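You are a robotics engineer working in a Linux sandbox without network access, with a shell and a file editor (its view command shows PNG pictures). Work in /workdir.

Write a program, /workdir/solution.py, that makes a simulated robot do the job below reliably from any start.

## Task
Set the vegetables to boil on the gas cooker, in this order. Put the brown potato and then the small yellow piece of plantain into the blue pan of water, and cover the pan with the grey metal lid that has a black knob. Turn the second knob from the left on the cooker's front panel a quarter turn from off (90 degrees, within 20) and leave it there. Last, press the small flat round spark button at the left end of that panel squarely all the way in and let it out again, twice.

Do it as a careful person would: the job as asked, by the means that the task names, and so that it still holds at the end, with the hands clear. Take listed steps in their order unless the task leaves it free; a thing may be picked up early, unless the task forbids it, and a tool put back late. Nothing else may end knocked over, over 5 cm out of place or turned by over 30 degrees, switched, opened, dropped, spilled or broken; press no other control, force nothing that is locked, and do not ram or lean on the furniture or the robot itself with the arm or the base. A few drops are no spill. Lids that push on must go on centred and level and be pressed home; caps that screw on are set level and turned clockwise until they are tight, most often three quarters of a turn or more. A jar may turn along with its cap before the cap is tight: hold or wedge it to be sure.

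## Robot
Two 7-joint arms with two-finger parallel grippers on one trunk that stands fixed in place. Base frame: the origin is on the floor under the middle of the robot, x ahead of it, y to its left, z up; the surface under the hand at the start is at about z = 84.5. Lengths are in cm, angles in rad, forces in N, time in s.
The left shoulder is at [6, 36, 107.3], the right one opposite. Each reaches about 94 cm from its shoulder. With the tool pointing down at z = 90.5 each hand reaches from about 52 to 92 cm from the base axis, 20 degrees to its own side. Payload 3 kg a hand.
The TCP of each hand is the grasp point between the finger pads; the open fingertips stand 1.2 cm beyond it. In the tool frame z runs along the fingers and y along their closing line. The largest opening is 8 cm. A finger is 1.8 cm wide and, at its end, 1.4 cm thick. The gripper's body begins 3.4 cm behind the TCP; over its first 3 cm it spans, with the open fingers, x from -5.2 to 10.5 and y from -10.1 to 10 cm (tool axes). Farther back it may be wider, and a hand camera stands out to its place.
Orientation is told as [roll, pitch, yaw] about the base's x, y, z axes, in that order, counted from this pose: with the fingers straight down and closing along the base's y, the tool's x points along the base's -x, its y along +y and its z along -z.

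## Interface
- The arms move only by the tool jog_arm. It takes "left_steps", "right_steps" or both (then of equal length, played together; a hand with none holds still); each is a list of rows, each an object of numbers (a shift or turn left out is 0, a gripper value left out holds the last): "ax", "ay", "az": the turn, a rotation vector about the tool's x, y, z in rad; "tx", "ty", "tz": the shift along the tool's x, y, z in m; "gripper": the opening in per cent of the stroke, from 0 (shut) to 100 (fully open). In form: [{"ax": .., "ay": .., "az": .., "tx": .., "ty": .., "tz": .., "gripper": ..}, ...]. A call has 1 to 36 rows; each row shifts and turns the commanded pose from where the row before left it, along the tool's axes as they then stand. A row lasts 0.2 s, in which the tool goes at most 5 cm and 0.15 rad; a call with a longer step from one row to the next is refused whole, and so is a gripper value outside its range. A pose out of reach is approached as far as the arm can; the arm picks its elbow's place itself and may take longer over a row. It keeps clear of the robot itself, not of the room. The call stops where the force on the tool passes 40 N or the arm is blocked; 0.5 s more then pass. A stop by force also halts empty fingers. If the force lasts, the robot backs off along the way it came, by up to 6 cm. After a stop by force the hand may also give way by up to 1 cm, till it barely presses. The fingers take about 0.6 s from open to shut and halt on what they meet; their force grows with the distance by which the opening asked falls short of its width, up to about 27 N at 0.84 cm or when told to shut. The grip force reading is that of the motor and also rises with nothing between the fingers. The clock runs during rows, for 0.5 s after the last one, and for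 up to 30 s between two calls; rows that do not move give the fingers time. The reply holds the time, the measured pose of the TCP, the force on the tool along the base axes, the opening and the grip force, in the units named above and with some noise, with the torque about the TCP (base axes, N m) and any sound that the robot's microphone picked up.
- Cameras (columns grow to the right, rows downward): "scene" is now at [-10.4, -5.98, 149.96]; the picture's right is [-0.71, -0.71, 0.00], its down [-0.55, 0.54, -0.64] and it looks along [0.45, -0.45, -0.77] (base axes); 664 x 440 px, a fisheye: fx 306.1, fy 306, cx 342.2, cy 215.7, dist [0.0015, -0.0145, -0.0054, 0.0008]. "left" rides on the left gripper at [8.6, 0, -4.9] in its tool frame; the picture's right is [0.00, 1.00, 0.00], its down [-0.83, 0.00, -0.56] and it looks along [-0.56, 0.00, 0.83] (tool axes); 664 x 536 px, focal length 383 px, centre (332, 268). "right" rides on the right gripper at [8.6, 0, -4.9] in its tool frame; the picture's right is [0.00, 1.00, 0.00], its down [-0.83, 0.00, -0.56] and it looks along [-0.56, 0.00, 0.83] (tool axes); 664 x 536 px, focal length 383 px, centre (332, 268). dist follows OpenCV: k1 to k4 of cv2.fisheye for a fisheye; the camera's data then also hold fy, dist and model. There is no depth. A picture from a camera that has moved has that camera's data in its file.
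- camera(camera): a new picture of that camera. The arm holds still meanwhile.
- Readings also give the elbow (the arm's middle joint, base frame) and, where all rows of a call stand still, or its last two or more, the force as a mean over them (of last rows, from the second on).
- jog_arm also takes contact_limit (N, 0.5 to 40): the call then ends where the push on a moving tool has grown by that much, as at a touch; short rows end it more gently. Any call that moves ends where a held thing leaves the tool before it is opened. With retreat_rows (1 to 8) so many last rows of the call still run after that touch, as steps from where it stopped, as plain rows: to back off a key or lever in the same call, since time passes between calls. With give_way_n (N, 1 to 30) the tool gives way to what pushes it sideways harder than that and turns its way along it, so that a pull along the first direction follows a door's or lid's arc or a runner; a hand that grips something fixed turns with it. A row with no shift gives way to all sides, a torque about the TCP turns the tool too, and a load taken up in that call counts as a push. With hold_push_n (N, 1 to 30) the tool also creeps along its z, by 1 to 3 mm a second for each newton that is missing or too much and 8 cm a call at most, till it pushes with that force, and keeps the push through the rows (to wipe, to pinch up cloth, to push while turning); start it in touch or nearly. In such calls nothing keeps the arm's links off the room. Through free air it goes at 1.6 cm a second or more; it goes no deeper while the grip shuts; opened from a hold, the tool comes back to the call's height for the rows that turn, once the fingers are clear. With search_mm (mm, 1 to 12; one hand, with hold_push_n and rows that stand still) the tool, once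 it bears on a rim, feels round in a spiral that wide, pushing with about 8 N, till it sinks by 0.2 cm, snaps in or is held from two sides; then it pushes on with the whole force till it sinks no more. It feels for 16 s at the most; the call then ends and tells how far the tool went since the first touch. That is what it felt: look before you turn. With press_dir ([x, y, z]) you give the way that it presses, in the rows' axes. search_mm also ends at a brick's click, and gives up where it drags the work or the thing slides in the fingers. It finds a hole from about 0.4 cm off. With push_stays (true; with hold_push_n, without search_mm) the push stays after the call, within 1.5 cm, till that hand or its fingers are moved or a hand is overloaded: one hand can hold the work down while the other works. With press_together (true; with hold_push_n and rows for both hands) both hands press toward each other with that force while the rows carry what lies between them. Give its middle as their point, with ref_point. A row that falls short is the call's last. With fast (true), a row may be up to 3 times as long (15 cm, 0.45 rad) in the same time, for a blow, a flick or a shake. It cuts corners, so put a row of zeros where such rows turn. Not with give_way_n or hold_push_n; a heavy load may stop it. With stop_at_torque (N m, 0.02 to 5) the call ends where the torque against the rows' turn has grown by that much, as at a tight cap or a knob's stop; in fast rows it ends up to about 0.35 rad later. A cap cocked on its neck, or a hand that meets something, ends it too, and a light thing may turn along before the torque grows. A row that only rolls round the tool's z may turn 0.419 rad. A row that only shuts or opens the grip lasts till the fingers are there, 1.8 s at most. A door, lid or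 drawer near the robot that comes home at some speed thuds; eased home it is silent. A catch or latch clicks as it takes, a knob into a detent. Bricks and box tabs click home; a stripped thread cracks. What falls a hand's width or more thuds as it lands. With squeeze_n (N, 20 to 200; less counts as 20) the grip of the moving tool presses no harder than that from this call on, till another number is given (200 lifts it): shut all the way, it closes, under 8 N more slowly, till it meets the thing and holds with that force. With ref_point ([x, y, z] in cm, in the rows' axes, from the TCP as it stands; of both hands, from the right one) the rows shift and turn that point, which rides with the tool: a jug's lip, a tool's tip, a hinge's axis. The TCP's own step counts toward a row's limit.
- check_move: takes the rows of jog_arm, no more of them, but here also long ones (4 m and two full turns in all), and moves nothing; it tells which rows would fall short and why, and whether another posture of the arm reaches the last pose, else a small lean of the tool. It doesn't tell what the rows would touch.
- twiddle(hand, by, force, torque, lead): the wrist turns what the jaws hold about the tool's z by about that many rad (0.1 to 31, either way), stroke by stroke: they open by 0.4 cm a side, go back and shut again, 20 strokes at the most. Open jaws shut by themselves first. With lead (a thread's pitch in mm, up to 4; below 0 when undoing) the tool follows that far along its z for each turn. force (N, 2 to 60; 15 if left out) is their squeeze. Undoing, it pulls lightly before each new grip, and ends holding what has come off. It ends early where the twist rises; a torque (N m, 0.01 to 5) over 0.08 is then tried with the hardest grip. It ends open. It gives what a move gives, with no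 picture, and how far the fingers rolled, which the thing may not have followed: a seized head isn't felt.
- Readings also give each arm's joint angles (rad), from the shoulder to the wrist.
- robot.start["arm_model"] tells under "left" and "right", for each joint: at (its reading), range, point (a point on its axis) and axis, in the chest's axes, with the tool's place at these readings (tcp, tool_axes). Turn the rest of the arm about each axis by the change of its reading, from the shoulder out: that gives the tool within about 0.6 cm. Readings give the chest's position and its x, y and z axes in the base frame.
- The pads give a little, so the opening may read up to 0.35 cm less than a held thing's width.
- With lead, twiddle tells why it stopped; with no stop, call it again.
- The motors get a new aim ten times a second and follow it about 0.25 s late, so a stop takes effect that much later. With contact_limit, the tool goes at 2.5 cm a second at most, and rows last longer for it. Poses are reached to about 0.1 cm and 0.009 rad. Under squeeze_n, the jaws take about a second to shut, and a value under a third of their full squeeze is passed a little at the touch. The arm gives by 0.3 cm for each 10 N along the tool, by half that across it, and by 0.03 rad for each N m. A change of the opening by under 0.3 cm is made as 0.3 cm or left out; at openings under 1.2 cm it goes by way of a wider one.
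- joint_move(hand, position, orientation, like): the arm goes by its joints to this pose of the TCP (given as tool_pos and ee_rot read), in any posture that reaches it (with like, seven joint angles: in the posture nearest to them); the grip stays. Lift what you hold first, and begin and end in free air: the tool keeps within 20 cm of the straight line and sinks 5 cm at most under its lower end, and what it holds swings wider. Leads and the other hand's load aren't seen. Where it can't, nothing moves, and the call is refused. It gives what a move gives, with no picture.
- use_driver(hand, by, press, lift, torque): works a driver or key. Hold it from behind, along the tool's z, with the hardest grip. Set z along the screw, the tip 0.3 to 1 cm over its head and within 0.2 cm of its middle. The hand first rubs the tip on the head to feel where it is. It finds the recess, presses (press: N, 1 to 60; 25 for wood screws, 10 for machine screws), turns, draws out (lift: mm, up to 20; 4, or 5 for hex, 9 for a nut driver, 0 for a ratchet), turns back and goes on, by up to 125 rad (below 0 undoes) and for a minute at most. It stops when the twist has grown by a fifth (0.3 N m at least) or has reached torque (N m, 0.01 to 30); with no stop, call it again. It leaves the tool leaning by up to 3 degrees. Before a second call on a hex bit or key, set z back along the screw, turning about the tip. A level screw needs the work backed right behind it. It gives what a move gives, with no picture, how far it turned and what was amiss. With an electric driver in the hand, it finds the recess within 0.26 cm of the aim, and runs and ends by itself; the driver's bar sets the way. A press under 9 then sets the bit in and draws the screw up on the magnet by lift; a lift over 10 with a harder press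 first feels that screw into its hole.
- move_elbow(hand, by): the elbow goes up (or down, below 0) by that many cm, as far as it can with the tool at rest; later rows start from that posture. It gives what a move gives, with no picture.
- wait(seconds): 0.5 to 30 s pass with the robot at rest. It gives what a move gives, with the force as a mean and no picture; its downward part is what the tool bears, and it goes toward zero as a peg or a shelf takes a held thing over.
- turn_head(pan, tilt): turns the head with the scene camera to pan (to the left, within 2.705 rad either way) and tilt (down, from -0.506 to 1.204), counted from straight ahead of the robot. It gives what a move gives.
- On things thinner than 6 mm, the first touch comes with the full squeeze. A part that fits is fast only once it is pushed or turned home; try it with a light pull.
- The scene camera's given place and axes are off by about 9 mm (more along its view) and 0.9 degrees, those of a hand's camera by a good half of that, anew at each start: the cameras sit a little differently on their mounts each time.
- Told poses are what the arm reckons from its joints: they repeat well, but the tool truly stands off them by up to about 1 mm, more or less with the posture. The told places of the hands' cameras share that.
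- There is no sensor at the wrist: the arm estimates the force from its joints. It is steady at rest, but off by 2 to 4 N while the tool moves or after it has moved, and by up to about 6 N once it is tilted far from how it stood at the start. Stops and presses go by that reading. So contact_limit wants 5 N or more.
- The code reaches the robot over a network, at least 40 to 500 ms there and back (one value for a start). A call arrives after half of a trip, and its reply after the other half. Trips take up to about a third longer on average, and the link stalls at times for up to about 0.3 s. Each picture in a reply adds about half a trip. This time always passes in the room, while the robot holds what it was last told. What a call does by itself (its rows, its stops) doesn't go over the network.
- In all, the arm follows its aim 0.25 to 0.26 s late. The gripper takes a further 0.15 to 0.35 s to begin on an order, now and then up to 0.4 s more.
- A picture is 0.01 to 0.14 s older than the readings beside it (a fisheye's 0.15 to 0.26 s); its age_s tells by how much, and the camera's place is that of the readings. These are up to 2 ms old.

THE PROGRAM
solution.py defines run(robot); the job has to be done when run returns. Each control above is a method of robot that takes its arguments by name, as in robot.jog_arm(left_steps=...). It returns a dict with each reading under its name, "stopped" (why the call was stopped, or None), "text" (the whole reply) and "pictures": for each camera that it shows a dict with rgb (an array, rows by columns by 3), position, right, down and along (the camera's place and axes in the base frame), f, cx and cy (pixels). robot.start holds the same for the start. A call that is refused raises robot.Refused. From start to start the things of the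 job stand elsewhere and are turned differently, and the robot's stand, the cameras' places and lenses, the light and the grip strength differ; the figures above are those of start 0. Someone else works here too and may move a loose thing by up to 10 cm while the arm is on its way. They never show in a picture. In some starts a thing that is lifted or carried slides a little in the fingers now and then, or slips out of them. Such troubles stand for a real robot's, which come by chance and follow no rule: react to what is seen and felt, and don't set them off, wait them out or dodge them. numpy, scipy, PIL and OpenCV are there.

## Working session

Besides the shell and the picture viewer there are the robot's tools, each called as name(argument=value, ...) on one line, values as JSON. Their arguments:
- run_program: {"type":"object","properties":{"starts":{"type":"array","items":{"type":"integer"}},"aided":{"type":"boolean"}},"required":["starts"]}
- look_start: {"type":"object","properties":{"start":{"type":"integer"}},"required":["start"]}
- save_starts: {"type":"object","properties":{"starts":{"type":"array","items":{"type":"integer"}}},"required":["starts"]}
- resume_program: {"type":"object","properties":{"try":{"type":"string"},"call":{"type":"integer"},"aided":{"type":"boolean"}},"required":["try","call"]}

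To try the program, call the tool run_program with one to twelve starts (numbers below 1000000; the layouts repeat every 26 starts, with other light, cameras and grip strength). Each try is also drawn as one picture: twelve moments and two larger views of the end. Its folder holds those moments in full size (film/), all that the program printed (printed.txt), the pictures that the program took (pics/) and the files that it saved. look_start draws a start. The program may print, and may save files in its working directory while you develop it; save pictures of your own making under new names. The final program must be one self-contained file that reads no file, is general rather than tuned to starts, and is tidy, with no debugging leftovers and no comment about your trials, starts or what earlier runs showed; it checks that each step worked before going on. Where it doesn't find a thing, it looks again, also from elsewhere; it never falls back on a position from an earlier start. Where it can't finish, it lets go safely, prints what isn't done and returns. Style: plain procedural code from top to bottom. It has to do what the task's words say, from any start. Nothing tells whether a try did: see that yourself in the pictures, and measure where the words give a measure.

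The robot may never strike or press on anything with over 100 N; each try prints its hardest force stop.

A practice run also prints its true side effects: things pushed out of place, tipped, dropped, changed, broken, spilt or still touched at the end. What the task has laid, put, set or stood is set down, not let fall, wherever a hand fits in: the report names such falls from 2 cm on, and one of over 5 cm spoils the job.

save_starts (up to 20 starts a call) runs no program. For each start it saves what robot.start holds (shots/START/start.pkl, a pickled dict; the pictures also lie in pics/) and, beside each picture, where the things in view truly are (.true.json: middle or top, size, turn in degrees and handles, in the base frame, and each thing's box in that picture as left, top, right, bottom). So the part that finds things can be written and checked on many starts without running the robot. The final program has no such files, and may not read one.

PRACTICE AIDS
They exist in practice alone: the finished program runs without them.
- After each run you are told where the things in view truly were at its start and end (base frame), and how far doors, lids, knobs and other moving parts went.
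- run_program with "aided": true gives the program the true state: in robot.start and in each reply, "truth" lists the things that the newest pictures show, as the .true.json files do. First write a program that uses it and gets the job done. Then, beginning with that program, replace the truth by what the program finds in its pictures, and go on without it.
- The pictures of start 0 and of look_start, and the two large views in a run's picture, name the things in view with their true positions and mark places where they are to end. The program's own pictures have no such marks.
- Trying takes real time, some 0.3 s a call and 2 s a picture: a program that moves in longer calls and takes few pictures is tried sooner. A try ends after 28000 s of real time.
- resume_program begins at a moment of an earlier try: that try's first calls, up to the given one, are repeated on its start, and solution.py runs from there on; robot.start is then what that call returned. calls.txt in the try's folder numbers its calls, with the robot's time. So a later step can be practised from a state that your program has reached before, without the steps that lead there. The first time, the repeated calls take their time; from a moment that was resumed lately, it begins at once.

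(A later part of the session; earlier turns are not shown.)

```bash
cd /workdir; cut -c1-190 runs/027_start2/log.txt | sed 's/put_in_pan>//; s/cover_pan>//' | head -330
```

```text
   = find_hob -> [0.15, [58.75, -9.45, 0.0], [[1.0, 0.0, 0.0], [-0.0, 1.0, 0.0], [0.0, 0.0, 1.0]]] cpu 2.4
   = find_hob -> [0.29, [58.54, -8.95, 0.0], [[1.0, -0.0, 0.0], [0.0, 1.0, 0.0], [0.0, 0.0, 1.0]]] cpu 2.3
   = glimpse potato -> None cpu 0.2
   = glimpse plantain -> None cpu 0.2
   = pan_rim -> [18.31, 6.52, 96.1] cpu 0.0
   = glimpse lid -> [25.8, -17.46, 91.7] cpu 0.1
   = glimpse potato -> [8.9, 30.9, 91.2] cpu 0.2
   = glimpse plantain -> [18.03, 33.34, 89.9] cpu 0.2
   = origin [58.54177433 -8.94665284  0.        ] 0.25
1 t12 joint l view_pan>look_round>reach_view>reach>park>travel [-11.8, 32.2, 115.3] w 7.99 0.0 F [-0.5, -0.2, -2.0] 
2 t13 joint l view_pan>look_round>reach_view>reach>park>travel [-12.2, 37.8, 106.6] w 7.99 0.0 F [0.1, -1.1, -0.7] 
3 t15 joint l view_pan>look_round>reach_view>reach>park>travel [-21.4, 63.6, 105.2] w 7.99 0.0 F [0.9, -0.9, -1.1] 
4 t17 joint l view_pan>look_round>reach_view>reach>park>travel [-40.5, 75.5, 104.5] w 7.99 0.1 F [-0.2, -1.2, -0.4] 
   = park left -> True cpu 3.3
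5 t19 joint r view_pan>look_round>reach_view>reach>travel [7.6, -14.1, 116.4] w 7.99 0.1 F [-0.7, -0.4, -0.8] 
6 t20 joint r view_pan>look_round>reach_view>reach>travel [10.8, -9.2, 113.4] w 7.99 0.1 F [0.0, 0.7, 0.6] 
7 t22 joint r view_pan>look_round>reach_view>reach>travel [13.1, -3.5, 110.7] w 7.99 0.2 F [-1.2, -0.5, -0.1] 
8 t24 joint r view_pan>look_round>reach_view>reach>travel [14.2, 2.8, 108.5] w 7.99 0.0 F [-0.3, 0.5, -0.5] 
9 t25 joint r view_pan>look_round>reach_view>reach>travel [14.4, 9.4, 106.8] w 7.99 0.1 F [0.3, 1.2, -1.4] 
   = reach -> {'hand': 'right', 'cost': 0.0, 'total': 1.25} cpu 3.5
10 t26 jog_a r view_pan>look_round>jog [14.4, 9.4, 106.8] w 7.99 0.0 F [0.3, 1.1, -1.3] 
11 pic 0 right view_pan>look_round>snap
12 t29 jog_a r view_pan>look_round>jog [18.0, 1.6, 106.7] w 7.99 0.0 F [0.7, 0.8, 1.1] 
13 pic 1 right view_pan>look_round>snap
14 t32 jog_a r view_pan>look_round>jog [9.6, 2.4, 105.9] w 7.99 0.1 F [-1.0, 0.1, -0.4] 
15 pic 2 right view_pan>look_round>snap
   = pan_rim -> [18.62, 6.45, 96.1] cpu 0.0
   = pan_rim -> [18.62, 6.44, 96.1] cpu 0.0
   = pan_rim -> [18.6, 6.5, 96.1] cpu 0.0
   = pan_handle -> [-0.0, -1.0, 0.0] cpu 0.1
   = glimpse potato -> None cpu 0.1
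   = glimpse potato -> None cpu 0.1
   = glimpse potato -> None cpu 0.1
   = glimpse plantain -> None cpu 0.1
   = glimpse plantain -> None cpu 0.1
   = glimpse plantain -> None cpu 0.1
16 t37 jog_a r locate>inspect>look_round>reach_view>reach>jog [4.2, 32.4, 102.0] w 7.99 0.1 F [-1.8, 1.1, -0.3] 
   = reach -> {'hand': 'right', 'cost': 0.0, 'total': 0.5} cpu 0.1
17 t38 jog_a r locate>inspect>look_round>jog [4.1, 32.5, 102.0] w 7.99 0.1 F [-1.2, 2.0, -0.1] 
18 pic 3 right locate>inspect>look_round>snap
   = glimpse plantain -> [18.59, 34.33, 89.9] cpu 0.0
   = pan_rim -> None cpu 0.0
   = glimpse potato -> [8.03, 30.79, 91.2] cpu 0.0
   = sight potato -> {'place': [8.7, 30.71, 91.2]} cpu 0.1
19 t41 jog_a r locate>inspect>look_round>jog [10.1, 26.2, 101.9] w 7.99 0.1 F [-1.2, 2.5, -0.4] 
20 pic 4 right locate>inspect>look_round>snap
   = glimpse plantain -> [18.53, 34.51, 89.9] cpu 0.0
   = pan_rim -> None cpu 0.0
   = glimpse potato -> [7.93, 30.01, 91.2] cpu 0.0
   = sight potato -> {'place': [9.05, 30.1, 91.2]} cpu 0.1
21 t43 jog_a r locate>inspect>look_round>jog [1.8, 24.2, 101.0] w 7.99 0.2 F [-0.2, 1.2, -1.0] 
22 pic 5 right locate>inspect>look_round>snap
   = glimpse plantain -> [17.6, 33.55, 89.9] cpu 0.0
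   = pan_rim -> None cpu 0.0
   = glimpse potato -> [7.45, 30.21, 91.2] cpu 0.0
   = sight potato -> {'place': [8.7, 30.17, 91.2]} cpu 0.1
   = measure potato -> {'place': [8.8, 30.29, 90.94], 'closing': 3.58} cpu 0.0
23 t49 jog_a r take>reach>jog [9.2, 27.4, 99.4] w 7.99 0.0 F [0.2, 1.5, 0.5] 
   = reach -> {'hand': 'right', 'firm': np.True_, 'cost': 1.67, 'total': 3.93} cpu 0.2
24 pic 6 right take>still_there>snap
   = glimpse potato -> [9.5, 27.23, 90.94] cpu 0.1
   = sight potato -> {'place': [8.9, 29.35, 90.94]} cpu 0.1
   = still_there right potato -> True cpu 0.1
25 t51 jog_a r take>set_fingers [9.3, 27.3, 99.4] w 7.99 0.0 F [0.3, 2.1, 1.8] 
26 t52 jog_a r take>jog [9.1, 28.5, 95.6] w 7.99 0.1 F [0.4, 0.6, 1.2] 
27 pic 7 right take>still_there>snap
   = glimpse potato -> [9.68, 27.81, 90.94] cpu 0.1
   = sight potato -> {'place': [9.03, 29.0, 90.94]} cpu 0.1
   = still_there right potato -> True cpu 0.1
28 t56 jog_a r take>jog [8.8, 30.3, 90.9] w 7.99 0.1 F [0.6, -0.1, -1.2] 
29 t58 jog_a r take>set_fingers [8.9, 30.3, 90.8] w 6.09 28.3 F [1.2, -1.0, -0.5] 
30 t59 jog_a r take>jog [8.8, 30.3, 91.7] w 6.09 27.9 F [-0.7, 1.4, -1.9] 
31 t61 jog_a r carry>jog [7.8, 29.3, 97.0] w 6.09 28.3 F [-2.4, 1.2, -3.5] 
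32 t65 jog_a r lower_into_pan>reach>jog [16.6, 6.2, 102.7] w 6.02 25.7 F [-1.2, -0.4, -1.0] 
   = reach -> {'hand': 'right', 'cost': 0.0, 'total': 0.87} cpu 0.1
33 pic 8 right lower_into_pan>snap
   = pan_rim -> [18.48, 6.47, 96.1] cpu 0.0
34 t66 jog_a r lower_into_pan>jog [16.7, 6.0, 99.6] w 6.02 25.7 F [0.1, -0.2, 0.5] 
35 t70 jog_a r lower_into_pan>jog [16.7, 6.1, 92.8] w 6.02 26.0 F [0.7, 1.3, 0.7] 
36 t72 jog_a r lower_into_pan>release>set_fingers [16.7, 6.1, 92.9] w 7.0 0.0 F [-0.3, 0.9, -0.4] 
37 t73 jog_a r lower_into_pan>release>jog [16.6, 6.1, 102.4] w 7.0 0.0 F [-0.5, 1.4, 0.5] 
38 t75 jog_a r lower_into_pan>release>set_fingers [16.6, 6.1, 102.5] w 7.99 0.1 F [0.9, 0.7, -0.3] 
39 t76 joint r view_pan>look_round>reach_view>reach>travel [17.7, 2.4, 101.8] w 7.99 0.0 F [0.1, 2.2, -0.1] 
40 t78 joint r view_pan>look_round>reach_view>reach>travel [18.2, -0.9, 101.0] w 7.99 0.0 F [1.6, 1.5, -0.7] 
41 t80 joint r view_pan>look_round>reach_view>reach>travel [19.8, -0.5, 102.3] w 7.99 0.0 F [-0.7, -0.5, -1.0] 
42 t81 joint r view_pan>look_round>reach_view>reach>travel [20.4, 0.8, 104.4] w 7.99 0.0 F [0.5, 1.2, -0.4] 
43 t83 joint r view_pan>look_round>reach_view>reach>travel [17.9, 5.1, 105.4] w 7.99 0.1 F [1.1, -0.1, 2.3] 
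44 t84 joint r view_pan>look_round>reach_view>reach>travel [14.7, 9.4, 106.8] w 7.99 0.1 F [0.5, 0.1, 1.1] 
   = reach -> {'hand': 'right', 'cost': 0.0, 'total': 1.31} cpu 0.1
45 t85 jog_a r view_pan>look_round>jog [14.7, 9.4, 106.8] w 7.99 0.0 F [-0.6, 1.3, -0.1] 
46 pic 9 right view_pan>look_round>snap
47 t87 jog_a r view_pan>look_round>jog [18.3, 1.4, 106.8] w 7.99 0.0 F [-1.4, 2.8, 0.5] 
48 pic 10 right view_pan>look_round>snap
49 t89 jog_a r view_pan>look_round>jog [9.7, 2.5, 105.9] w 7.99 0.1 F [1.8, 0.1, 0.5] 
50 pic 11 right view_pan>look_round>snap
   = pan_rim -> [18.55, 6.34, 96.1] cpu 0.0
   = pan_rim -> [18.56, 6.37, 96.1] cpu 0.0
   = pan_rim -> [18.55, 6.34, 96.1] cpu 0.0
   = pan_handle -> [-0.0, -1.0, 0.0] cpu 0.1
   = glimpse potato -> [18.14, 4.94, 91.2] cpu 0.1
   = glimpse potato -> [17.93, 4.93, 91.2] cpu 0.1
   = glimpse potato -> [17.57, 5.35, 91.2] cpu 0.1
   = glimpse plantain -> None cpu 0.1
   = glimpse plantain -> None cpu 0.1
   = glimpse plantain -> None cpu 0.1
51 t98 joint r locate>inspect>look_round>reach_view>reach>park>travel [-7.1, 8.0, 109.1] w 7.99 0.0 F [-0.4, 1.3, -0.8] 
52 t100 joint r locate>inspect>look_round>reach_view>reach>park>travel [-25.2, 5.8, 112.2] w 7.99 0.0 F [0.7, -0.6, -1.6] 
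53 t101 joint r locate>inspect>look_round>reach_view>reach>park>travel [-42.7, -1.5, 111.5] w 7.99 0.1 F [-0.1, 2.0, 0.7] 
   = park right -> True cpu 5.8
54 t104 joint l locate>inspect>look_round>reach_view>reach>travel [-22.2, 78.4, 98.5] w 7.99 0.0 F [-0.2, 0.3, -1.5] 
55 t106 joint l locate>inspect>look_round>reach_view>reach>travel [1.4, 63.3, 93.0] w 7.99 0.0 F [-0.7, 0.9, -0.1] 
56 t108 joint l locate>inspect>look_round>reach_view>reach>travel [16.4, 37.9, 100.6] w 7.99 0.1 F [-0.3, -0.3, 1.1] 
   = reach -> {'hand': 'left', 'cost': 1.0, 'total': 2.15} cpu 5.9
57 t109 jog_a l locate>inspect>look_round>jog [16.5, 38.0, 100.6] w 7.99 0.1 F [-1.7, 0.0, -0.1] 
58 pic 12 left locate>inspect>look_round>snap
   = pan_rim -> None cpu 0.0
   = glimpse plantain -> [17.63, 33.71, 89.9] cpu 0.0
   = sight plantain -> {'place': [18.21, 34.16, 89.9]} cpu 0.1
59 t112 jog_a l locate>inspect>look_round>jog [15.0, 29.5, 100.6] w 7.99 0.0 F [-1.0, 0.8, -0.4] 
60 pic 13 left locate>inspect>look_round>snap
   = pan_rim -> None cpu 0.0
   = glimpse plantain -> [17.81, 34.02, 89.9] cpu 0.1
   = sight plantain -> {'place': [18.3, 34.36, 89.9]} cpu 0.1
61 t114 jog_a l locate>inspect>look_round>jog [8.5, 35.0, 99.8] w 7.99 0.0 F [-0.7, -1.4, 0.6] 
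62 pic 14 left locate>inspect>look_round>snap
   = pan_rim -> None cpu 0.0
   = glimpse plantain -> [18.37, 33.57, 89.9] cpu 0.1
   = sight plantain -> {'place': [18.5, 34.28, 89.9]} cpu 0.1
   = measure plantain -> {'place': [18.33, 34.24, 90.15], 'closing': None} cpu 0.0
63 t119 jog_a l take>reach>jog [18.3, 34.2, 100.0] w 7.99 0.0 F [0.6, -1.0, 0.0] 
   = reach -> {'hand': 'left', 'firm': True, 'cost': 4.11, 'total': 5.08} cpu 0.1
64 pic 15 left take>still_there>snap
   = glimpse plantain -> [17.93, 33.4, 90.15] cpu 0.0
   = sight plantain -> {'place': [18.4, 34.2, 90.15]} cpu 0.1
   = still_there left plantain -> True cpu 0.7
65 t121 jog_a l take>set_fingers [18.3, 34.2, 100.0] w 5.98 0.0 F [0.8, -0.6, -0.5] 
66 t122 jog_a l take>jog [18.4, 34.2, 96.2] w 5.98 0.1 F [0.4, -0.7, 0.3] 
67 pic 16 left take>still_there>snap
   = glimpse plantain -> [17.97, 33.47, 90.15] cpu 0.1
   = sight plantain -> {'place': [18.33, 34.4, 90.15]} cpu 0.1
   = still_there left plantain -> True cpu 0.1
68 t126 jog_a l take>jog [18.4, 34.2, 91.1] w 5.98 0.0 F [-0.3, -0.2, 0.3] 
69 t128 jog_a l take>close_gently>set_fingers [18.4, 34.2, 91.0] w 3.4 7.8 F [-0.2, -0.3, 0.1] 
70 t129 wait l take>close_gently [18.4, 34.2, 91.0] w 3.4 8.1 F [0.1, 0.0, 0.3] 
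71 t130 jog_a l take>jog [18.3, 34.2, 92.0] w 3.4 7.3 F [-0.5, -0.7, -1.3] 
72 pic 17 left take>holds>plantain_in_hand>snap
   = plantain_in_hand left -> True cpu 0.0
73 t132 jog_a l carry>jog [18.3, 34.2, 97.1] w 3.4 7.5 F [-0.6, -1.1, -0.2] 
74 pic 18 left carry>holds>plantain_in_hand>snap
   = plantain_in_hand left -> True cpu 0.0
75 t135 joint l lower_into_pan>reach>travel [24.3, 31.4, 93.5] w 3.4 7.2 F [0.3, -0.4, -0.6] 
76 t136 joint l lower_into_pan>reach>travel [18.5, 9.2, 102.6] w 3.4 7.5 F [-0.7, -0.4, 0.7] 
   = reach -> {'hand': 'left', 'cost': 4.11, 'total': 5.1} cpu 0.1
77 pic 19 left lower_into_pan>carry>holds>plantain_in_hand>snap
   = plantain_in_hand left -> True cpu 0.0
78 pic 20 left lower_into_pan>snap
   = pan_rim -> [18.42, 6.34, 96.1] cpu 0.0
79 t138 jog_a l lower_into_pan>jog [18.6, 9.4, 99.6] w 3.4 7.0 F [0.0, -0.4, 1.1] 
80 t142 jog_a l lower_into_pan>jog [18.6, 9.4, 93.1] w 3.4 6.9 F [-1.0, -0.2, 0.6] 
81 t144 jog_a l lower_into_pan>release>set_fingers [18.6, 9.4, 93.1] w 4.69 0.1 F [-1.6, -1.1, 0.5] 
82 t145 jog_a l lower_into_pan>release>jog [18.5, 9.4, 102.6] w 4.69 0.0 F [0.5, -0.7, 0.3] 
83 t146 jog_a l lower_into_pan>release>set_fingers [18.5, 9.4, 102.6] w 7.99 0.0 F [-0.3, -0.9, 0.3] 
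84 t149 joint l view_pan>look_round>reach_view>reach>park>travel [23.3, 53.6, 92.5] w 7.99 0.2 F [0.5, 0.0, 0.9] 
85 t151 joint l view_pan>look_round>reach_view>reach>park>travel [4.0, 75.8, 99.2] w 7.99 0.1 F [0.2, 0.4, 0.1] 
86 t153 joint l view_pan>look_round>reach_view>reach>park>travel [-25.1, 83.8, 102.4] w 7.99 0.1 F [0.2, -1.4, 0.2] 
87 t154 joint l view_pan>look_round>reach_view>reach>park>travel [-46.8, 77.3, 104.5] w 7.99 0.2 F [0.3, 0.8, 1.5] 
   = park left -> True cpu 0.1
88 t158 jog_a r view_pan>look_round>reach_view>reach>jog [14.6, 9.2, 106.8] w 7.99 0.1 F [-0.8, 0.6, 0.7] 
   = reach -> {'hand': 'right', 'cost': 1.0, 'total': 2.18} cpu 0.3
89 t159 jog_a r view_pan>look_round>jog [14.6, 9.2, 106.7] w 7.99 0.1 F [-1.5, 2.3, 0.8] 
90 pic 21 right view_pan>look_round>snap
91 t161 jog_a r view_pan>look_round>jog [18.2, 1.5, 106.8] w 7.99 0.1 F [-1.0, 2.2, 1.1] 
92 pic 22 right view_pan>look_round>snap
93 t162 jog_a r view_pan>look_round>jog [9.7, 2.3, 105.9] w 7.99 0.0 F [0.6, 1.3, -0.8] 
94 pic 23 right view_pan>look_round>snap
   = pan_rim -> [18.7, 6.42, 96.1] cpu 0.0
   = pan_rim -> [18.72, 6.41, 96.1] cpu 0.0
   = pan_rim -> [18.68, 6.43, 96.1] cpu 0.0
   = pan_handle -> [-0.0, -1.0, 0.0] cpu 0.1
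   = glimpse potato -> [18.29, 4.88, 91.2] cpu 0.1
   = glimpse potato -> [17.92, 4.84, 91.2] cpu 0.1
   = glimpse potato -> [17.56, 5.59, 91.2] cpu 0.1
   = glimpse plantain -> [19.02, 9.23, 89.9] cpu 0.1
   = glimpse plantain -> [18.79, 9.7, 89.9] cpu 0.1
   = glimpse plantain -> [19.48, 9.43, 89.9] cpu 0.1
95 t166 joint r locate>inspect>look_round>reach_view>reach>travel [23.0, -13.5, 102.4] w 7.99 0.0 F [0.0, 2.0, 0.3] 
   = reach -> {'hand': 'right', 'cost': 0.0, 'total': 0.39} cpu 0.1
96 t167 jog_a r locate>inspect>look_round>jog [22.9, -13.5, 102.4] w 7.99 0.0 F [0.2, 1.9, -0.1] 
97 pic 24 right locate>inspect>look_round>snap
   = pan_rim -> None cpu 0.0
   = glimpse lid -> [25.4, -17.28, 91.7] cpu 0.0
   = sight lid -> {'place': [26.02, -17.18, 91.7]} cpu 0.0
98 t169 jog_a r locate>inspect>look_round>jog [24.0, -21.9, 102.4] w 7.99 0.0 F [-1.6, 0.4, 1.0] 
99 pic 25 right locate>inspect>look_round>snap
   = pan_rim -> None cpu 0.0
   = glimpse lid -> [26.04, -17.1, 91.7] cpu 0.0
   = sight lid -> {'place': [26.07, -17.27, 91.7]} cpu 0.0
100 t171 jog_a r locate>inspect>look_round>jog [16.2, -18.6, 101.6] w 7.99 0.2 F [-0.2, 2.7, -0.7] 
101 pic 26 right locate>inspect>look_round>snap
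   = pan_rim -> None cpu 0.0
   = glimpse lid -> [25.97, -17.3, 91.7] cpu 0.0
   = sight lid -> {'place': [25.97, -17.21, 91.7]} cpu 0.0
   = measure lid -> {'place': [26.02, -17.22, 91.63], 'closing': None} cpu 0.0
102 t175 jog_a r move_lid>take>reach>jog [24.9, -17.3, 99.8] w 7.99 0.0 F [-0.1, 2.3, -1.9] 
   = reach -> {'hand': 'right', 'cost': 0.57, 'total': 2.02} cpu 0.9
103 pic 27 right move_lid>take>still_there>snap
   = glimpse lid -> [26.45, -16.97, 91.63] cpu 0.0
   = sight lid -> {'place': [26.18, -17.25, 91.63]} cpu 0.0
   = still_there right lid -> True cpu 0.1
104 t177 jog_a r move_lid>take>set_fingers [24.9, -17.2, 99.7] w 5.51 0.0 F [1.0, 2.0, 0.3] 
105 t178 jog_a r move_lid>take>jog [25.4, -17.3, 96.9] w 5.51 0.1 F [0.7, -0.1, -1.2] 
106 pic 28 right move_lid>take>still_there>snap
   = glimpse lid -> [20.54, -11.47, 91.63] cpu 0.0
   = sight lid -> {'place': [20.54, -11.47, 91.63]} cpu 0.0
   = still_there right lid -> False cpu 0.0
107 t180 jog_a r move_lid>take>release>set_fingers [25.4, -17.3, 96.9] w 6.49 0.0 F [-0.1, -0.8, -0.7] 
108 t181 jog_a r move_lid>take>release>jog [24.9, -17.2, 99.9] w 6.49 0.1 F [0.1, 1.1, 0.2] 
109 t182 jog_a r move_lid>take>release>set_fingers [24.9, -17.2, 99.9] w 7.99 0.0 F [0.6, 0.4, -0.5] 
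110 t188 jog_a r locate>inspect>look_round>reach_view>reach>jog [17.3, -7.6, 102.3] w 7.99 0.1 F [1.1, 2.2, 0.6] 
   = reach -> {'hand': 'right', 'cost': 0.0, 'total': 0.41} cpu 0.1
111 t189 jog_a r locate>inspect>look_round>jog [17.4, -7.8, 102.4] w 7.99 0.0 F [1.0, 1.2, 0.8] 
112 pic 29 right locate>inspect>look_round>snap
   = pan_rim -> None cpu 0.0
   = glimpse lid -> [25.98, -17.15, 91.63] cpu 0.0
   = sight lid -> {'place': [26.05, -17.18, 91.63]} cpu 0.0
113 t191 jog_a r locate>inspect>look_round>reach_view>reach>jog [23.2, -13.2, 102.4] w 7.99 0.1 F [0.4, 1.5, -0.8] 
   = reach -> {'hand': 'right', 'cost': 0.0, 'total': 0.11} cpu 0.0
114 t192 jog_a r locate>inspect>look_round>jog [23.2, -13.3, 102.3] w 7.99 0.0 F [-0.4, 2.4, 0.4] 
115 pic 30 right locate>inspect>look_round>snap
   = pan_rim -> None cpu 0.0
   = glimpse lid -> [25.54, -17.0, 91.63] cpu 0.0
   = sight lid -> {'place': [26.01, -17.19, 91.63]} cpu 0.0
116 t194 jog_a r locate>inspect>look_round>jog [24.3, -21.6, 102.4] w 7.99 0.1 F [-0.2, 0.5, -0.1] 
117 pic 31 right locate>inspect>look_round>snap
   = pan_rim -> None cpu 0.0
   = glimpse lid -> [26.08, -16.87, 91.63] cpu 0.0
   = sight lid -> {'place': [26.04, -17.24, 91.63]} cpu 0.0
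118 t196 jog_a r locate>inspect>look_round>jog [16.5, -18.4, 101.5] w 7.99 0.0 F [-1.8, 3.0, 0.0] 
119 pic 32 right locate>inspect>look_round>snap
   = pan_rim -> None cpu 0.0
   = glimpse lid -> [26.24, -17.6, 91.63] cpu 0.0
   = sight lid -> {'place': [26.0, -17.21, 91.63]} cpu 0.0
   = measure lid -> {'place': [26.02, -17.21, 91.65], 'closing': None} cpu 0.0
120 t199 jog_a r move_lid>take>reach>jog [24.9, -17.3, 99.9] w 7.99 0.1 F [0.0, -0.1, 0.8] 
   = reach -> {'hand': 'right', 'cost': 0.57, 'total': 2.01} cpu 0.9
121 pic 33 right move_lid>take>still_there>snap
   = glimpse lid -> [25.95, -17.0, 91.65] cpu 0.0
   = sight lid -> {'place': [26.2, -17.25, 91.65]} cpu 0.0
   = still_there right lid -> True cpu 0.1
122 t202 jog_a r move_lid>take>set_fingers [24.8, -17.3, 99.8] w 5.51 0.1 F [-1.2, 1.3, 0.0] 
123 t203 jog_a r move_lid>take>jog [25.3, -17.2, 97.0] w 5.51 0.0 F [-0.3, 1.0, 2.0] 
124 pic 34 right move_lid>take>still_there>snap
   = glimpse lid -> [20.43, -11.38, 91.65] cpu 0.0
   = sight lid -> {'place': [20.43, -11.38, 91.65]} cpu 0.0
   = still_there right lid -> False cpu 0.0
125 t205 jog_a r move_lid>take>release>set_fingers [25.3, -17.2, 96.9] w 6.49 0.1 F [0.5, 2.3, 0.2] 
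126 t206 jog_a r move_lid>take>release>jog [24.9, -17.2, 99.8] w 6.49 0.0 F [0.7, 2.5, -1.8] 
127 t207 jog_a r move_lid>take>release>set_fingers [24.9, -17.2, 99.9] w 7.99 0.0 F [1.9, 2.8, -0.1] 
128 t213 jog_a r locate>inspect>look_round>reach_view>reach>jog [17.2, -7.7, 102.4] w 7.99 0.0 F [-0.9, 0.3, -2.2] 
   = reach -> {'hand': 'right', 'cost': 0.0, 'total': 0.42} cpu 0.1
129 t214 jog_a r locate>inspect>look_round>jog [17.3, -7.7, 102.4] w 7.99 0.1 F [0.0, 1.3, -1.0] 
130 pic 35 right locate>inspect>look_round>snap
   = pan_rim -> None cpu 0.0
   = glimpse lid -> [26.09, -16.99, 91.65] cpu 0.0
   = sight lid -> {'place': [26.02, -17.13, 91.65]} cpu 0.0
131 t215 jog_a r locate>inspect>look_round>reach_view>reach>jog [23.2, -13.1, 102.3] w 7.99 0.1 F [1.3, 0.4, -0.8] 
   = reach -> {'hand': 'right', 'cost': 0.0, 'total': 0.11} cpu 0.1
132 t216 jog_a r locate>inspect>look_round>jog [23.2, -13.3, 102.4] w 7.99 0.0 F [-0.2, 2.0, -0.4] 
133 pic 36 right locate>inspect>look_round>snap
   = pan_rim -> None cpu 0.0
   = glimpse lid -> [26.47, -17.54, 91.65] cpu 0.0
   = sight lid -> {'place': [26.0, -17.18, 91.65]} cpu 0.0
134 t219 jog_a r locate>inspect>look_round>jog [24.2, -21.5, 102.4] w 7.99 0.0 F [1.8, 2.3, 1.8] 
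135 pic 37 right locate>inspect>look_round>snap
   = pan_rim -> None cpu 0.0
   = glimpse lid -> [25.81, -16.9, 91.65] cpu 0.0
   = sight lid -> {'place': [26.04, -17.25, 91.65]} cpu 0.0
136 t221 jog_a r locate>inspect>look_round>jog [16.4, -18.4, 101.5] w 7.99 0.2 F [-0.5, 4.0, 0.5] 
137 pic 38 right locate>inspect>look_round>snap
   = pan_rim -> None cpu 0.0
   = glimpse lid -> [25.82, -16.87, 91.65] cpu 0.0
   = sight lid -> {'place': [26.01, -17.21, 91.65]} cpu 0.0
   = measure lid -> {'place': [26.02, -17.21, 91.66], 'closing': None} cpu 0.0
138 t224 jog_a r move_lid>take>reach>jog [24.9, -17.2, 99.9] w 7.99 0.0 F [-0.3, 1.8, 0.2] 
   = reach -> {'hand': 'right', 'cost': 0.57, 'total': 2.01} cpu 1.0
139 pic 39 right move_lid>take>still_there>snap
   = glimpse lid -> [26.54, -17.05, 91.66] cpu 0.0
   = sight lid -> {'place': [26.16, -17.25, 91.66]} cpu 0.0
   = still_there right lid -> True cpu 0.1
140 t226 jog_a r move_lid>take>set_fingers [24.9, -17.3, 99.9] w 5.51 0.1 F [-0.6, 0.7, -1.2] 
141 t227 jog_a r move_lid>take>jog [25.3, -17.2, 96.9] w 5.51 0.1 F [-1.1, 0.8, 0.5] 
142 pic 40 right move_lid>take>still_there>snap
   = glimpse lid -> [26.71, -17.14, 91.66] cpu 0.0
   = sight lid -> {'place': [26.3, -17.25, 91.66]} cpu 0.0
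   = still_there right lid -> True cpu 0.0
143 t231 jog_a r move_lid>take>jog [25.9, -17.2, 92.0] w 5.51 0.1 F [-1.7, 2.8, -1.1] 
144 t232 jog_a r move_lid>take>set_fingers [25.9, -17.2, 92.1] w 3.26 28.3 F [-1.8, 2.6, -1.2] 
145 t234 jog_a r move_lid>take>jog [26.1, -17.2, 92.7] w 3.26 27.8 F [-2.3, 2.4, -1.6] 
146 t241 jog_a r move_lid>carry>jog [18.8, 6.4, 102.5] w 3.26 28.4 F [-1.1, 2.0, -1.0] 
147 t244 jog_a r move_lid>carry>jog [18.8, 6.3, 100.6] w 3.26 28.5 F [1.7, 3.8, 0.1] STOP stopped in row 13 (right hand): the force on the tool changed by as much as was asked; the commanded
148 t246 jog_a r move_lid>release>set_fingers [18.8, 6.3, 100.6] w 4.28 0.0 F [1.6, 3.8, -0.1] 
149 t247 jog_a r move_lid>release>jog [18.5, 6.4, 103.6] w 4.28 0.0 F [0.9, -0.5, -0.3] 
150 t248 jog_a r move_lid>release>set_fingers [18.5, 6.4, 103.6] w 7.96 0.1 F [0.8, -0.4, -0.4] 
151 t255 joint r locate>inspect>look_round>reach_view>reach>park>travel [-8.1, 21.0, 101.3] w 7.96 0.1 F [-0.1, 0.5, -0.4] 
152 t257 joint r locate>inspect>look_round>reach_view>reach>park>travel [-36.0, 18.7, 99.1] w 7.96 0.1 F [2.2, 0.7, 0.4] 
153 t259 joint r locate>inspect>look_round>reach_view>reach>park>travel [-37.7, 12.3, 106.7] w 7.96 0.0 F [1.5, -0.5, -0.1] 
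154 t260 joint r locate>inspect>look_round>reach_view>reach>park>travel [-40.1, 5.1, 110.9] w 7.96 0.1 F [-1.2, 1.3, 2.2] 
155 t262 joint r locate>inspect>look_round>reach_view>reach>park>travel [-42.6, -1.4, 111.5] w 7.96 0.1 F [-0.8, 1.7, -1.2] 
   = park right -> True cpu 3.5
156 t265 joint l locate>inspect>look_round>reach_view>reach>travel [-29.1, 75.0, 103.0] w 7.99 0.0 F [0.8, -0.4, -0.3] 
157 t267 joint l locate>inspect>look_round>reach_view>reach>travel [-11.9, 60.8, 101.0] w 7.99 0.0 F [1.2, -1.3, -1.0] 
158 t269 joint l locate>inspect>look_round>reach_view>reach>travel [-4.3, 35.5, 98.0] w 7.99 0.1 F [0.6, 0.5, -1.5] 
159 t272 joint l locate>inspect>look_round>reach_view>reach>travel [13.3, 10.9, 110.5] w 7.99 0.0 F [0.1, 0.5, 1.0] 
   = reach -> {'hand': 'left', 'cost': 3.0, 'total': 4.06} cpu 4.1
160 t273 jog_a l locate>inspect>look_round>jog [13.4, 10.9, 110.5] w 7.99 0.1 F [0.1, 1.0, 0.7] 
161 pic 41 left locate>inspect>look_round>snap
   = pan_rim -> None cpu 0.0
   = glimpse lid -> [18.67, 5.91, 100.2] cpu 0.0
   = sight lid -> {'place': [18.88, 6.26, 100.2]} cpu 0.0
162 t275 jog_a l locate>inspect>look_round>jog [15.8, 2.7, 110.2] w 7.99 0.0 F [-1.1, -0.4, 0.9] 
163 pic 42 left locate>inspect>look_round>snap
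   = pan_rim -> None cpu 0.0
   = glimpse lid -> [19.08, 5.78, 100.2] cpu 0.0
   = sight lid -> {'place': [18.82, 6.27, 100.2]} cpu 0.0
164 t277 jog_a l locate>inspect>look_round>jog [7.5, 4.6, 109.6] w 7.99 0.1 F [-0.3, -0.7, 1.2] 
165 pic 43 left locate>inspect>look_round>snap
   = pan_rim -> None cpu 0.0
   = glimpse lid -> [19.13, 5.79, 100.2] cpu 0.0
   = sight lid -> {'place': [18.9, 6.27, 100.2]} cpu 0.0
   = measure lid -> {'place': [18.85, 6.28, 100.39], 'closing': None} cpu 0.0
```

```bash
cd /workdir; cut -c1-220 runs/027_start2/log.txt | sed 's/put_in_pan>//; s/cover_pan>//' | tail -n +331; cat dev/shots.py dev/data.py dev/sheet.py dev/lib.py dev/ed.py
```

```text
166 t279 joint l view_panel>reach_view>reach>travel [-0.8, 15.2, 92.3] w 7.99 0.1 F [-0.1, -0.3, 0.2] 
167 t281 joint l view_panel>reach_view>reach>travel [-6.0, 11.0, 87.3] w 7.99 0.1 F [-0.4, 0.2, 0.3] 
168 t282 joint l view_panel>reach_view>reach>travel [-12.4, 6.0, 83.2] w 7.99 0.0 F [-0.1, 0.3, 2.0] 
169 t284 joint l view_panel>reach_view>reach>travel [-12.0, 17.1, 82.4] w 7.99 0.1 F [-0.2, 0.3, -0.1] 
170 t285 joint l view_panel>reach_view>reach>travel [-14.6, 22.5, 81.6] w 7.99 0.0 F [-0.7, -0.9, -1.1] 
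171 t287 joint l view_panel>reach_view>reach>travel [-12.9, 14.0, 83.2] w 7.99 0.0 F [-0.6, -0.1, 0.1] 
172 t288 joint l view_panel>reach_view>reach>travel [-7.4, 6.0, 90.3] w 7.99 0.1 F [0.1, -0.2, -0.4] 
   = reach -> {'hand': 'left', 'cost': 1.83, 'total': 2.91} cpu 0.1
173 pic 44 left turn_knob>view_panel>snap
   = read_panel -> -0.01 cpu 0.0
174 t290 joint l reach>travel [-3.5, 7.9, 92.1] w 7.99 0.0 F [-0.6, -0.2, -0.7] 
175 t292 joint l reach>travel [1.8, 10.6, 95.8] w 7.99 0.1 F [-0.2, -0.2, -0.1] 
176 t293 joint l reach>travel [-0.3, 6.0, 88.3] w 7.99 0.1 F [-0.7, 0.6, 0.4] 
  REFUSED joint_move turn_knob>reach>travel it found no way there; nothing moved left [1.28, 0.81, -0.36, 1.93, -1.93, 0.92, -0.29] [[1.22, 0.59, -0.45, 2.0, -1.56, 0.77, 0.11], [1.18, -0.9, 0.02, 2.7, 0.01, 1.4, -0.82]]
177 t294 joint l reach>travel [-1.8, 3.1, 84.6] w 7.99 0.1 F [-0.9, 1.1, 0.2] 
  REFUSED joint_move turn_knob>reach>travel it found no way there; nothing moved left [1.28, 0.81, -0.36, 1.93, -1.93, 0.92, -0.29] [[1.26, 0.7, -0.42, 1.96, -1.74, 0.84, -0.09], [1.18, -0.9, 0.02, 2.7, 0.01, 1.4, -0.82]
   = reach -> None cpu 1.6
178 t298 joint l view_panel>reach_view>reach>travel [-4.9, 6.3, 84.5] w 7.99 0.1 F [-0.2, -1.0, 0.6] 
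179 t299 joint l view_panel>reach_view>reach>travel [-7.3, 6.3, 86.3] w 7.99 0.0 F [0.8, 0.1, -0.1] 
180 t301 joint l view_panel>reach_view>reach>travel [-7.5, 6.0, 90.3] w 7.99 0.1 F [0.7, -0.7, -0.7] 
   = reach -> {'hand': 'left', 'cost': 1.83, 'total': 2.61} cpu 0.1
181 pic 45 left turn_knob>view_panel>snap
   = read_panel -> -0.01 cpu 0.0
182 t303 joint l reach>travel [-8.2, 6.3, 84.6] w 7.99 0.0 F [-1.2, -1.2, 0.0] 
183 t304 joint l reach>travel [-5.8, 5.4, 81.8] w 7.99 0.0 F [-1.1, 0.0, 0.8] 
  REFUSED joint_move turn_knob>reach>travel it found no way there; nothing moved left [1.28, 0.81, -0.37, 1.93, -1.93, 0.92, -0.29] [[1.22, 0.64, -0.37, 2.03, -1.4, 0.74, 0.15], [1.18, -0.9, 0.02, 2.7, 0.01, 1.4, -0.82]]
184 t306 joint l reach>travel [-4.4, 3.3, 81.2] w 7.99 0.0 F [-0.6, -0.3, 0.5] 
  REFUSED joint_move turn_knob>reach>travel it found no way there; nothing moved left [1.28, 0.81, -0.37, 1.93, -1.93, 0.92, -0.29] [[1.27, 0.73, -0.39, 1.98, -1.65, 0.83, -0.08], [1.18, -0.9, 0.02, 2.7, 0.01, 1.4, -0.82
   = reach -> None cpu 1.6
185 t310 joint l view_panel>reach_view>reach>travel [-7.7, 6.3, 83.7] w 7.99 0.0 F [-0.7, -0.7, -0.7] 
186 t311 joint l view_panel>reach_view>reach>travel [-7.4, 6.0, 90.4] w 7.99 0.1 F [0.0, -1.0, -0.2] 
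   = reach -> {'hand': 'left', 'cost': 1.83, 'total': 2.59} cpu 0.1
187 pic 46 left turn_knob>view_panel>snap
   = read_panel -> -0.01 cpu 0.0
188 t314 joint l reach>travel [-14.1, 21.0, 76.9] w 7.99 0.0 F [-0.2, -0.6, -1.1] 
189 t316 joint l reach>travel [-7.8, 14.4, 76.7] w 7.99 0.1 F [-0.9, -0.4, -0.6] 
  REFUSED joint_move turn_knob>reach>travel it found no way there; nothing moved left [1.55, 0.93, -0.67, 1.91, -1.79, 0.73, -0.24] [[1.27, 0.68, -0.51, 2.18, -1.24, 0.59, 0.2], [1.18, -0.9, 0.02, 2.7, 0.01, 1.4, -0.82]]
190 t318 joint l reach>travel [-4.8, 8.4, 78.2] w 7.99 0.0 F [-0.8, 0.2, 1.2] 
  REFUSED joint_move turn_knob>reach>travel it found no way there; nothing moved left [1.55, 0.93, -0.67, 1.91, -1.79, 0.73, -0.24] [[1.38, 0.79, -0.56, 2.04, -1.54, 0.68, -0.01], [1.18, -0.9, 0.02, 2.7, 0.01, 1.4, -0.82
   = reach -> None cpu 1.7
191 t321 joint l view_panel>reach_view>reach>travel [-8.9, 16.3, 80.1] w 7.99 0.1 F [-0.2, 0.3, 0.9] 
192 t323 joint l view_panel>reach_view>reach>travel [-8.6, 10.8, 84.4] w 7.99 0.1 F [-0.2, -0.1, -0.5] 
193 t324 joint l view_panel>reach_view>reach>travel [-7.4, 6.0, 90.3] w 7.99 0.1 F [-1.3, 0.9, 0.1] 
   = reach -> {'hand': 'left', 'cost': 1.83, 'total': 2.53} cpu 0.1
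194 pic 47 left turn_knob>view_panel>snap
   = read_panel -> -0.0 cpu 0.0
195 t327 joint l reach>travel [-9.3, 12.8, 84.8] w 7.99 0.1 F [0.0, -0.6, 1.0] 
196 t328 joint l reach>travel [-12.8, 19.2, 80.1] w 7.99 0.0 F [-0.4, -0.2, 0.8] 
197 t330 joint l reach>travel [-8.4, 13.8, 77.5] w 7.99 0.1 F [0.1, 0.9, -0.7] 
  REFUSED joint_move turn_knob>reach>travel it found no way there; nothing moved left [1.55, 0.93, -0.68, 1.91, -1.8, 0.72, -0.24] [[1.3, 0.64, -0.57, 2.22, -1.22, 0.45, -0.19], [1.18, -0.9, 0.02, 2.7, 0.01, 1.4, -0.82]]
198 t332 joint l reach>travel [-5.3, 8.5, 78.5] w 7.99 0.0 F [-1.0, 0.7, 0.4] 
  REFUSED joint_move turn_knob>reach>travel it found no way there; nothing moved left [1.55, 0.93, -0.68, 1.91, -1.8, 0.72, -0.24] [[1.41, 0.78, -0.61, 2.07, -1.52, 0.59, -0.21], [1.18, -0.9, 0.02, 2.7, 0.01, 1.4, -0.82]
   = reach -> None cpu 2.1
199 t335 joint l view_panel>reach_view>reach>travel [-7.6, 7.8, 82.6] w 7.99 0.0 F [0.5, 0.3, -0.5] 
200 t337 joint l view_panel>reach_view>reach>travel [-7.4, 6.1, 90.3] w 7.99 0.2 F [-0.6, -0.8, -0.1] 
   = reach -> {'hand': 'left', 'cost': 1.83, 'total': 2.57} cpu 0.1
201 pic 48 left turn_knob>view_panel>snap
   = read_panel -> -0.02 cpu 0.0
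202 t339 joint l reach>travel [-8.1, 6.4, 84.5] w 7.99 0.0 F [0.4, -0.9, 0.2] 
203 t341 joint l reach>travel [-5.8, 5.5, 81.8] w 7.99 0.0 F [-0.3, 0.7, 0.0] 
  REFUSED joint_move turn_knob>reach>travel it found no way there; nothing moved left [1.27, 0.8, -0.36, 1.93, -1.93, 0.93, -0.29] [[1.21, 0.64, -0.36, 2.03, -1.41, 0.75, 0.16], [1.18, -0.9, 0.02, 2.7, 0.01, 1.4, -0.82]]
204 t342 joint l reach>travel [-4.5, 3.3, 81.1] w 7.99 0.0 F [0.2, -0.2, -0.2] 
  REFUSED joint_move turn_knob>reach>travel it found no way there; nothing moved left [1.27, 0.8, -0.36, 1.93, -1.93, 0.93, -0.29] [[1.28, 0.73, -0.4, 1.98, -1.65, 0.82, -0.07], [1.18, -0.9, 0.02, 2.7, 0.01, 1.4, -0.82]]
   = reach -> None cpu 1.9
205 t346 joint l park>travel [-22.9, 9.2, 80.6] w 7.99 0.2 F [-1.4, -0.6, 0.7] 
206 t349 joint l park>travel [-9.4, 44.9, 88.9] w 7.99 0.0 F [-0.6, 0.5, -0.3] 
207 t351 joint l park>travel [-24.9, 70.8, 94.4] w 7.99 0.0 F [0.9, 0.8, -1.2] 
208 t354 joint l park>travel [-36.1, 76.1, 99.4] w 7.99 0.0 F [0.6, -1.4, 0.5] 
209 t355 joint l park>travel [-46.6, 77.0, 104.5] w 7.99 0.0 F [0.2, -0.2, 0.5] 
   = park left -> True cpu 0.2
import pickle, cv2, numpy as np
def run(name):
    d = pickle.load(open(f'/workdir/runs/{name}/data.pkl','rb'))
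    return d
def pic(s):
    p = dict(s['pic']); p['rgb'] = cv2.imdecode(s['png'], 1); return p
import shots, geo, numpy as np, os, glob, pickle
FULL = {"potato": "potato", "plantain": "fried plantain piece", "pan": "milk pan", "lid": "pot lid"}
def runs(pattern='*'):
    return sorted(os.path.basename(os.path.dirname(f)) for f in glob.glob(f'/workdir/runs/{pattern}/data.pkl'))
def mounts(m,name,d):
    f=f'/workdir/runs/{name}/mounts.pkl'
    if os.path.exists(f): return pickle.load(open(f,'rb'))
    out={h:np.median([m.camera_mount(d['start']['pictures'][h])]+[m.camera_mount(shots.pic(s)) for s in d['shots'] if s['hand']==h and s['r'][h+'_gripper_width']>7.95][:5],axis=0) for h in m.HANDS}
    pickle.dump(out,open(f,'wb')); return out
def place(m,p,mount):
    return m.develop(p,mount)
def each(m,pattern='0[12][02]_*',want=lambda s:True):
    for name in runs(pattern):
        d=shots.run(name); M=mounts(m,name,d); o,R=geo.load(int(name.split('start')[1])%26)[2]
        for i,s in enumerate(d['shots']):
            if s['hand']=='scene' or not want(s): continue
            yield f"{name[:3]}/{name[9:]}/{i}", s, place(m,shots.pic(s),M[s['hand']]), {t['name']:t for t in s['truth'] or []}, dict(origin=o,axes=R,things={})
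def starts(m,hands=('right','left')):
    for n in sorted(map(int,os.listdir('/workdir/shots'))):
        st=pickle.load(open(f'/workdir/shots/{n}/start.pkl','rb')); o,R=geo.load(n%26)[2]; T=geo.truth(n)
        f=f'/workdir/shots/{n}/mounts.pkl'
        if not os.path.exists(f): pickle.dump({h:m.camera_mount(st['pictures'][h]) for h in m.HANDS},open(f,'wb'))
        M=pickle.load(open(f,'rb'))
        for h in hands: yield f"s{n}{h[0]}", None, place(m,st['pictures'][h],M[h]), T, dict(origin=o,axes=R,things={})
import sys,cv2,numpy as np
def sheet(files,out,cols=3,w=664,labels=None):
    ims=[]
    for i,f in enumerate(files):
        im=cv2.imread(f) if isinstance(f,str) else f.copy()
        im=cv2.resize(im,(w,int(im.shape[0]*w/im.shape[1])),interpolation=cv2.INTER_AREA)
        lab=labels[i] if labels else (f[-34:] if isinstance(f,str) else str(i))
        cv2.putText(im,lab,(4,16),0,0.5,(0,0,0),3);cv2.putText(im,lab,(4,16),0,0.5,(0,255,255),1)
        ims.append(im)
    h=max(i.shape[0] for i in ims)
    ims=[np.pad(i,((0,h-i.shape[0]),(0,0),(0,0))) for i in ims]
    while len(ims)%cols: ims.append(np.zeros_like(ims[0]))
    cv2.imwrite(out,np.vstack([np.hstack(ims[i:i+cols]) for i in range(0,len(ims),cols)]))
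if __name__=='__main__':
    sheet(sys.argv[4:],sys.argv[1],int(sys.argv[2]),int(sys.argv[3]))
import sys, types
def build(*files):
    m = types.ModuleType("sol"); src = "\n\n".join(open("/workdir/dev/src/" + f).read() for f in files)
    open("/tmp/sol_src.py", "w").write(src)
    exec(compile(src, "/tmp/sol_src.py", "exec"), m.__dict__); return m
def sub(path, old, new, count=1):
    path='/workdir/dev/src/'+path
    s=open(path).read(); assert old in s,(path,old); open(path,'w').write(s.replace(old,new,count))
```

```bash
cd /workdir; cut -c1-200 runs/027_start0/log.txt | sed 's/put_in_pan>//; s/cover_pan>//' | grep -v "glimpse\|joint \|jog_a\|pan_rim -> None" | tail -n 75
```

```text
57 pic 16 right take>still_there>snap
   = sight plantain -> {'place': [3.58, 40.69, 89.89]} cpu 0.1
   = still_there right plantain -> True cpu 0.1
60 t89 wait r take>close_gently [3.5, 40.7, 91.0] w 3.43 7.1 F [-0.1, -1.7, -0.1] 
62 pic 17 right take>holds>plantain_in_hand>snap
   = plantain_in_hand right -> True cpu 0.0
64 pic 18 right carry>holds>plantain_in_hand>snap
   = plantain_in_hand right -> True cpu 0.0
   = reach -> {'hand': 'right', 'cost': 2.48, 'total': 3.15} cpu 0.1
66 pic 19 right lower_into_pan>carry>holds>plantain_in_hand>snap
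   = plantain_in_hand right -> True cpu 0.0
67 pic 20 right lower_into_pan>snap
   = pan_rim -> [18.49, 6.42, 96.1] cpu 0.0
   = reach -> {'hand': 'right', 'cost': 0.0, 'total': 1.87} cpu 0.2
75 pic 21 right view_pan>look_round>snap
77 pic 22 right view_pan>look_round>snap
79 pic 23 right view_pan>look_round>snap
   = pan_rim -> [18.55, 6.35, 96.1] cpu 0.0
   = pan_rim -> [18.5, 6.34, 96.1] cpu 0.0
   = pan_rim -> [18.56, 6.4, 96.1] cpu 0.0
   = pan_handle -> [-0.69, -0.72, 0.0] cpu 0.1
   = reach -> {'hand': 'right', 'cost': 0.0, 'total': 0.75} cpu 0.1
82 pic 24 right locate>inspect>look_round>snap
   = sight lid -> {'place': [26.03, -17.2, 91.7]} cpu 0.0
84 pic 25 right locate>inspect>look_round>snap
   = sight lid -> {'place': [26.12, -16.93, 91.7]} cpu 0.0
86 pic 26 right locate>inspect>look_round>snap
   = sight lid -> {'place': [26.05, -17.12, 91.7]} cpu 0.0
   = measure lid -> {'place': [26.09, -17.1, 91.57], 'closing': None} cpu 0.0
   = reach -> {'hand': 'right', 'cost': 0.0, 'total': 1.79} cpu 2.2
90 pic 27 right move_lid>take>still_there>snap
   = sight lid -> {'place': [25.93, -17.26, 91.57]} cpu 0.0
   = still_there right lid -> True cpu 0.1
93 pic 28 right move_lid>take>still_there>snap
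   = sight lid -> {'place': [25.7, -17.24, 91.57]} cpu 0.0
   = still_there right lid -> True cpu 0.0
   = reach -> {'hand': 'right', 'cost': 0.0, 'total': 4.03} cpu 0.6
110 pic 29 right locate>inspect>look_round>snap
   = sight lid -> {'place': [18.61, 6.1, 100.2]} cpu 0.0
112 pic 30 right locate>inspect>look_round>snap
   = sight lid -> {'place': [18.74, 5.86, 100.2]} cpu 0.0
114 pic 31 right locate>inspect>look_round>snap
   = sight lid -> {'place': [18.58, 6.04, 100.2]} cpu 0.0
   = measure lid -> {'place': [18.64, 6.0, 99.98], 'closing': None} cpu 0.0
   = park right -> True cpu 0.1
   = reach -> {'hand': 'left', 'cost': 2.83, 'total': 3.87} cpu 0.1
121 pic 32 left turn_knob>view_panel>snap
   = read_panel -> -0.01 cpu 0.0
   = reach -> None cpu 3.4
   = reach -> {'hand': 'left', 'cost': 1.83, 'total': 2.37} cpu 0.1
134 pic 33 left turn_knob>view_panel>snap
   = read_panel -> -0.02 cpu 0.0
   = reach -> None cpu 8.5
   = reach -> {'hand': 'left', 'cost': 1.83, 'total': 2.4} cpu 0.1
142 pic 34 left turn_knob>view_panel>snap
   = read_panel -> -0.01 cpu 0.0
   = reach -> None cpu 1.0
   = reach -> None cpu 0.1
   = reach -> None cpu 0.0
  REFUSED joint_move turn_knob>view_panel>reach_view>reach>travel it found no way there; nothing moved left [1.71, 0.78, -0.5, 1.57, 0.27, 0.56, 0.4] [[1.65, 0.73, -0.46, 1.65, 0.22, 0.52, 0.38], [-1.
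  REFUSED joint_move turn_knob>view_panel>reach_view>reach>travel it found no way there; nothing moved left [1.71, 0.78, -0.5, 1.57, 0.27, 0.56, 0.4] [[1.65, 0.73, -0.46, 1.65, 0.22, 0.52, 0.38], [-1.
   = reach -> None cpu 1.8
  REFUSED joint_move turn_knob>view_panel>reach_view>reach>travel it found no way there; nothing moved left [1.71, 0.78, -0.5, 1.57, 0.27, 0.56, 0.4] [[1.65, 0.73, -0.46, 1.65, 0.22, 0.52, 0.38], [-1.
  REFUSED joint_move turn_knob>view_panel>reach_view>reach>travel it found no way there; nothing moved left [1.71, 0.78, -0.5, 1.57, 0.27, 0.56, 0.4] [[1.65, 0.73, -0.46, 1.65, 0.22, 0.52, 0.38], [-1.
   = reach -> None cpu 1.8
   = reach -> {'hand': 'left', 'cost': 1.83, 'total': 1.89} cpu 0.0
155 pic 35 left turn_knob>view_panel>snap
   = read_panel -> None cpu 0.0
  REFUSED joint_move turn_knob>view_panel>reach_view>reach>travel it found no way there; nothing moved left [1.77, 0.85, -0.57, 1.48, 0.35, 0.62, 0.4] [[1.64, 0.7, -0.48, 1.71, 0.26, 0.48, 0.31], [-1.
  REFUSED joint_move turn_knob>view_panel>reach_view>reach>travel it found no way there; nothing moved left [1.77, 0.85, -0.57, 1.48, 0.35, 0.62, 0.4] [[1.64, 0.7, -0.48, 1.71, 0.26, 0.48, 0.31], [-1.
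   = reach -> None cpu 1.8
  REFUSED joint_move turn_knob>view_panel>reach_view>reach>travel it found no way there; nothing moved left [1.77, 0.85, -0.57, 1.48, 0.35, 0.62, 0.4] [[1.64, 0.7, -0.48, 1.71, 0.26, 0.48, 0.31], [-1.
  REFUSED joint_move turn_knob>view_panel>reach_view>reach>travel it found no way there; nothing moved left [1.77, 0.85, -0.57, 1.48, 0.35, 0.62, 0.4] [[1.64, 0.7, -0.48, 1.71, 0.26, 0.48, 0.31], [-1.
   = reach -> None cpu 1.8
   = park left -> True cpu 0.0
```

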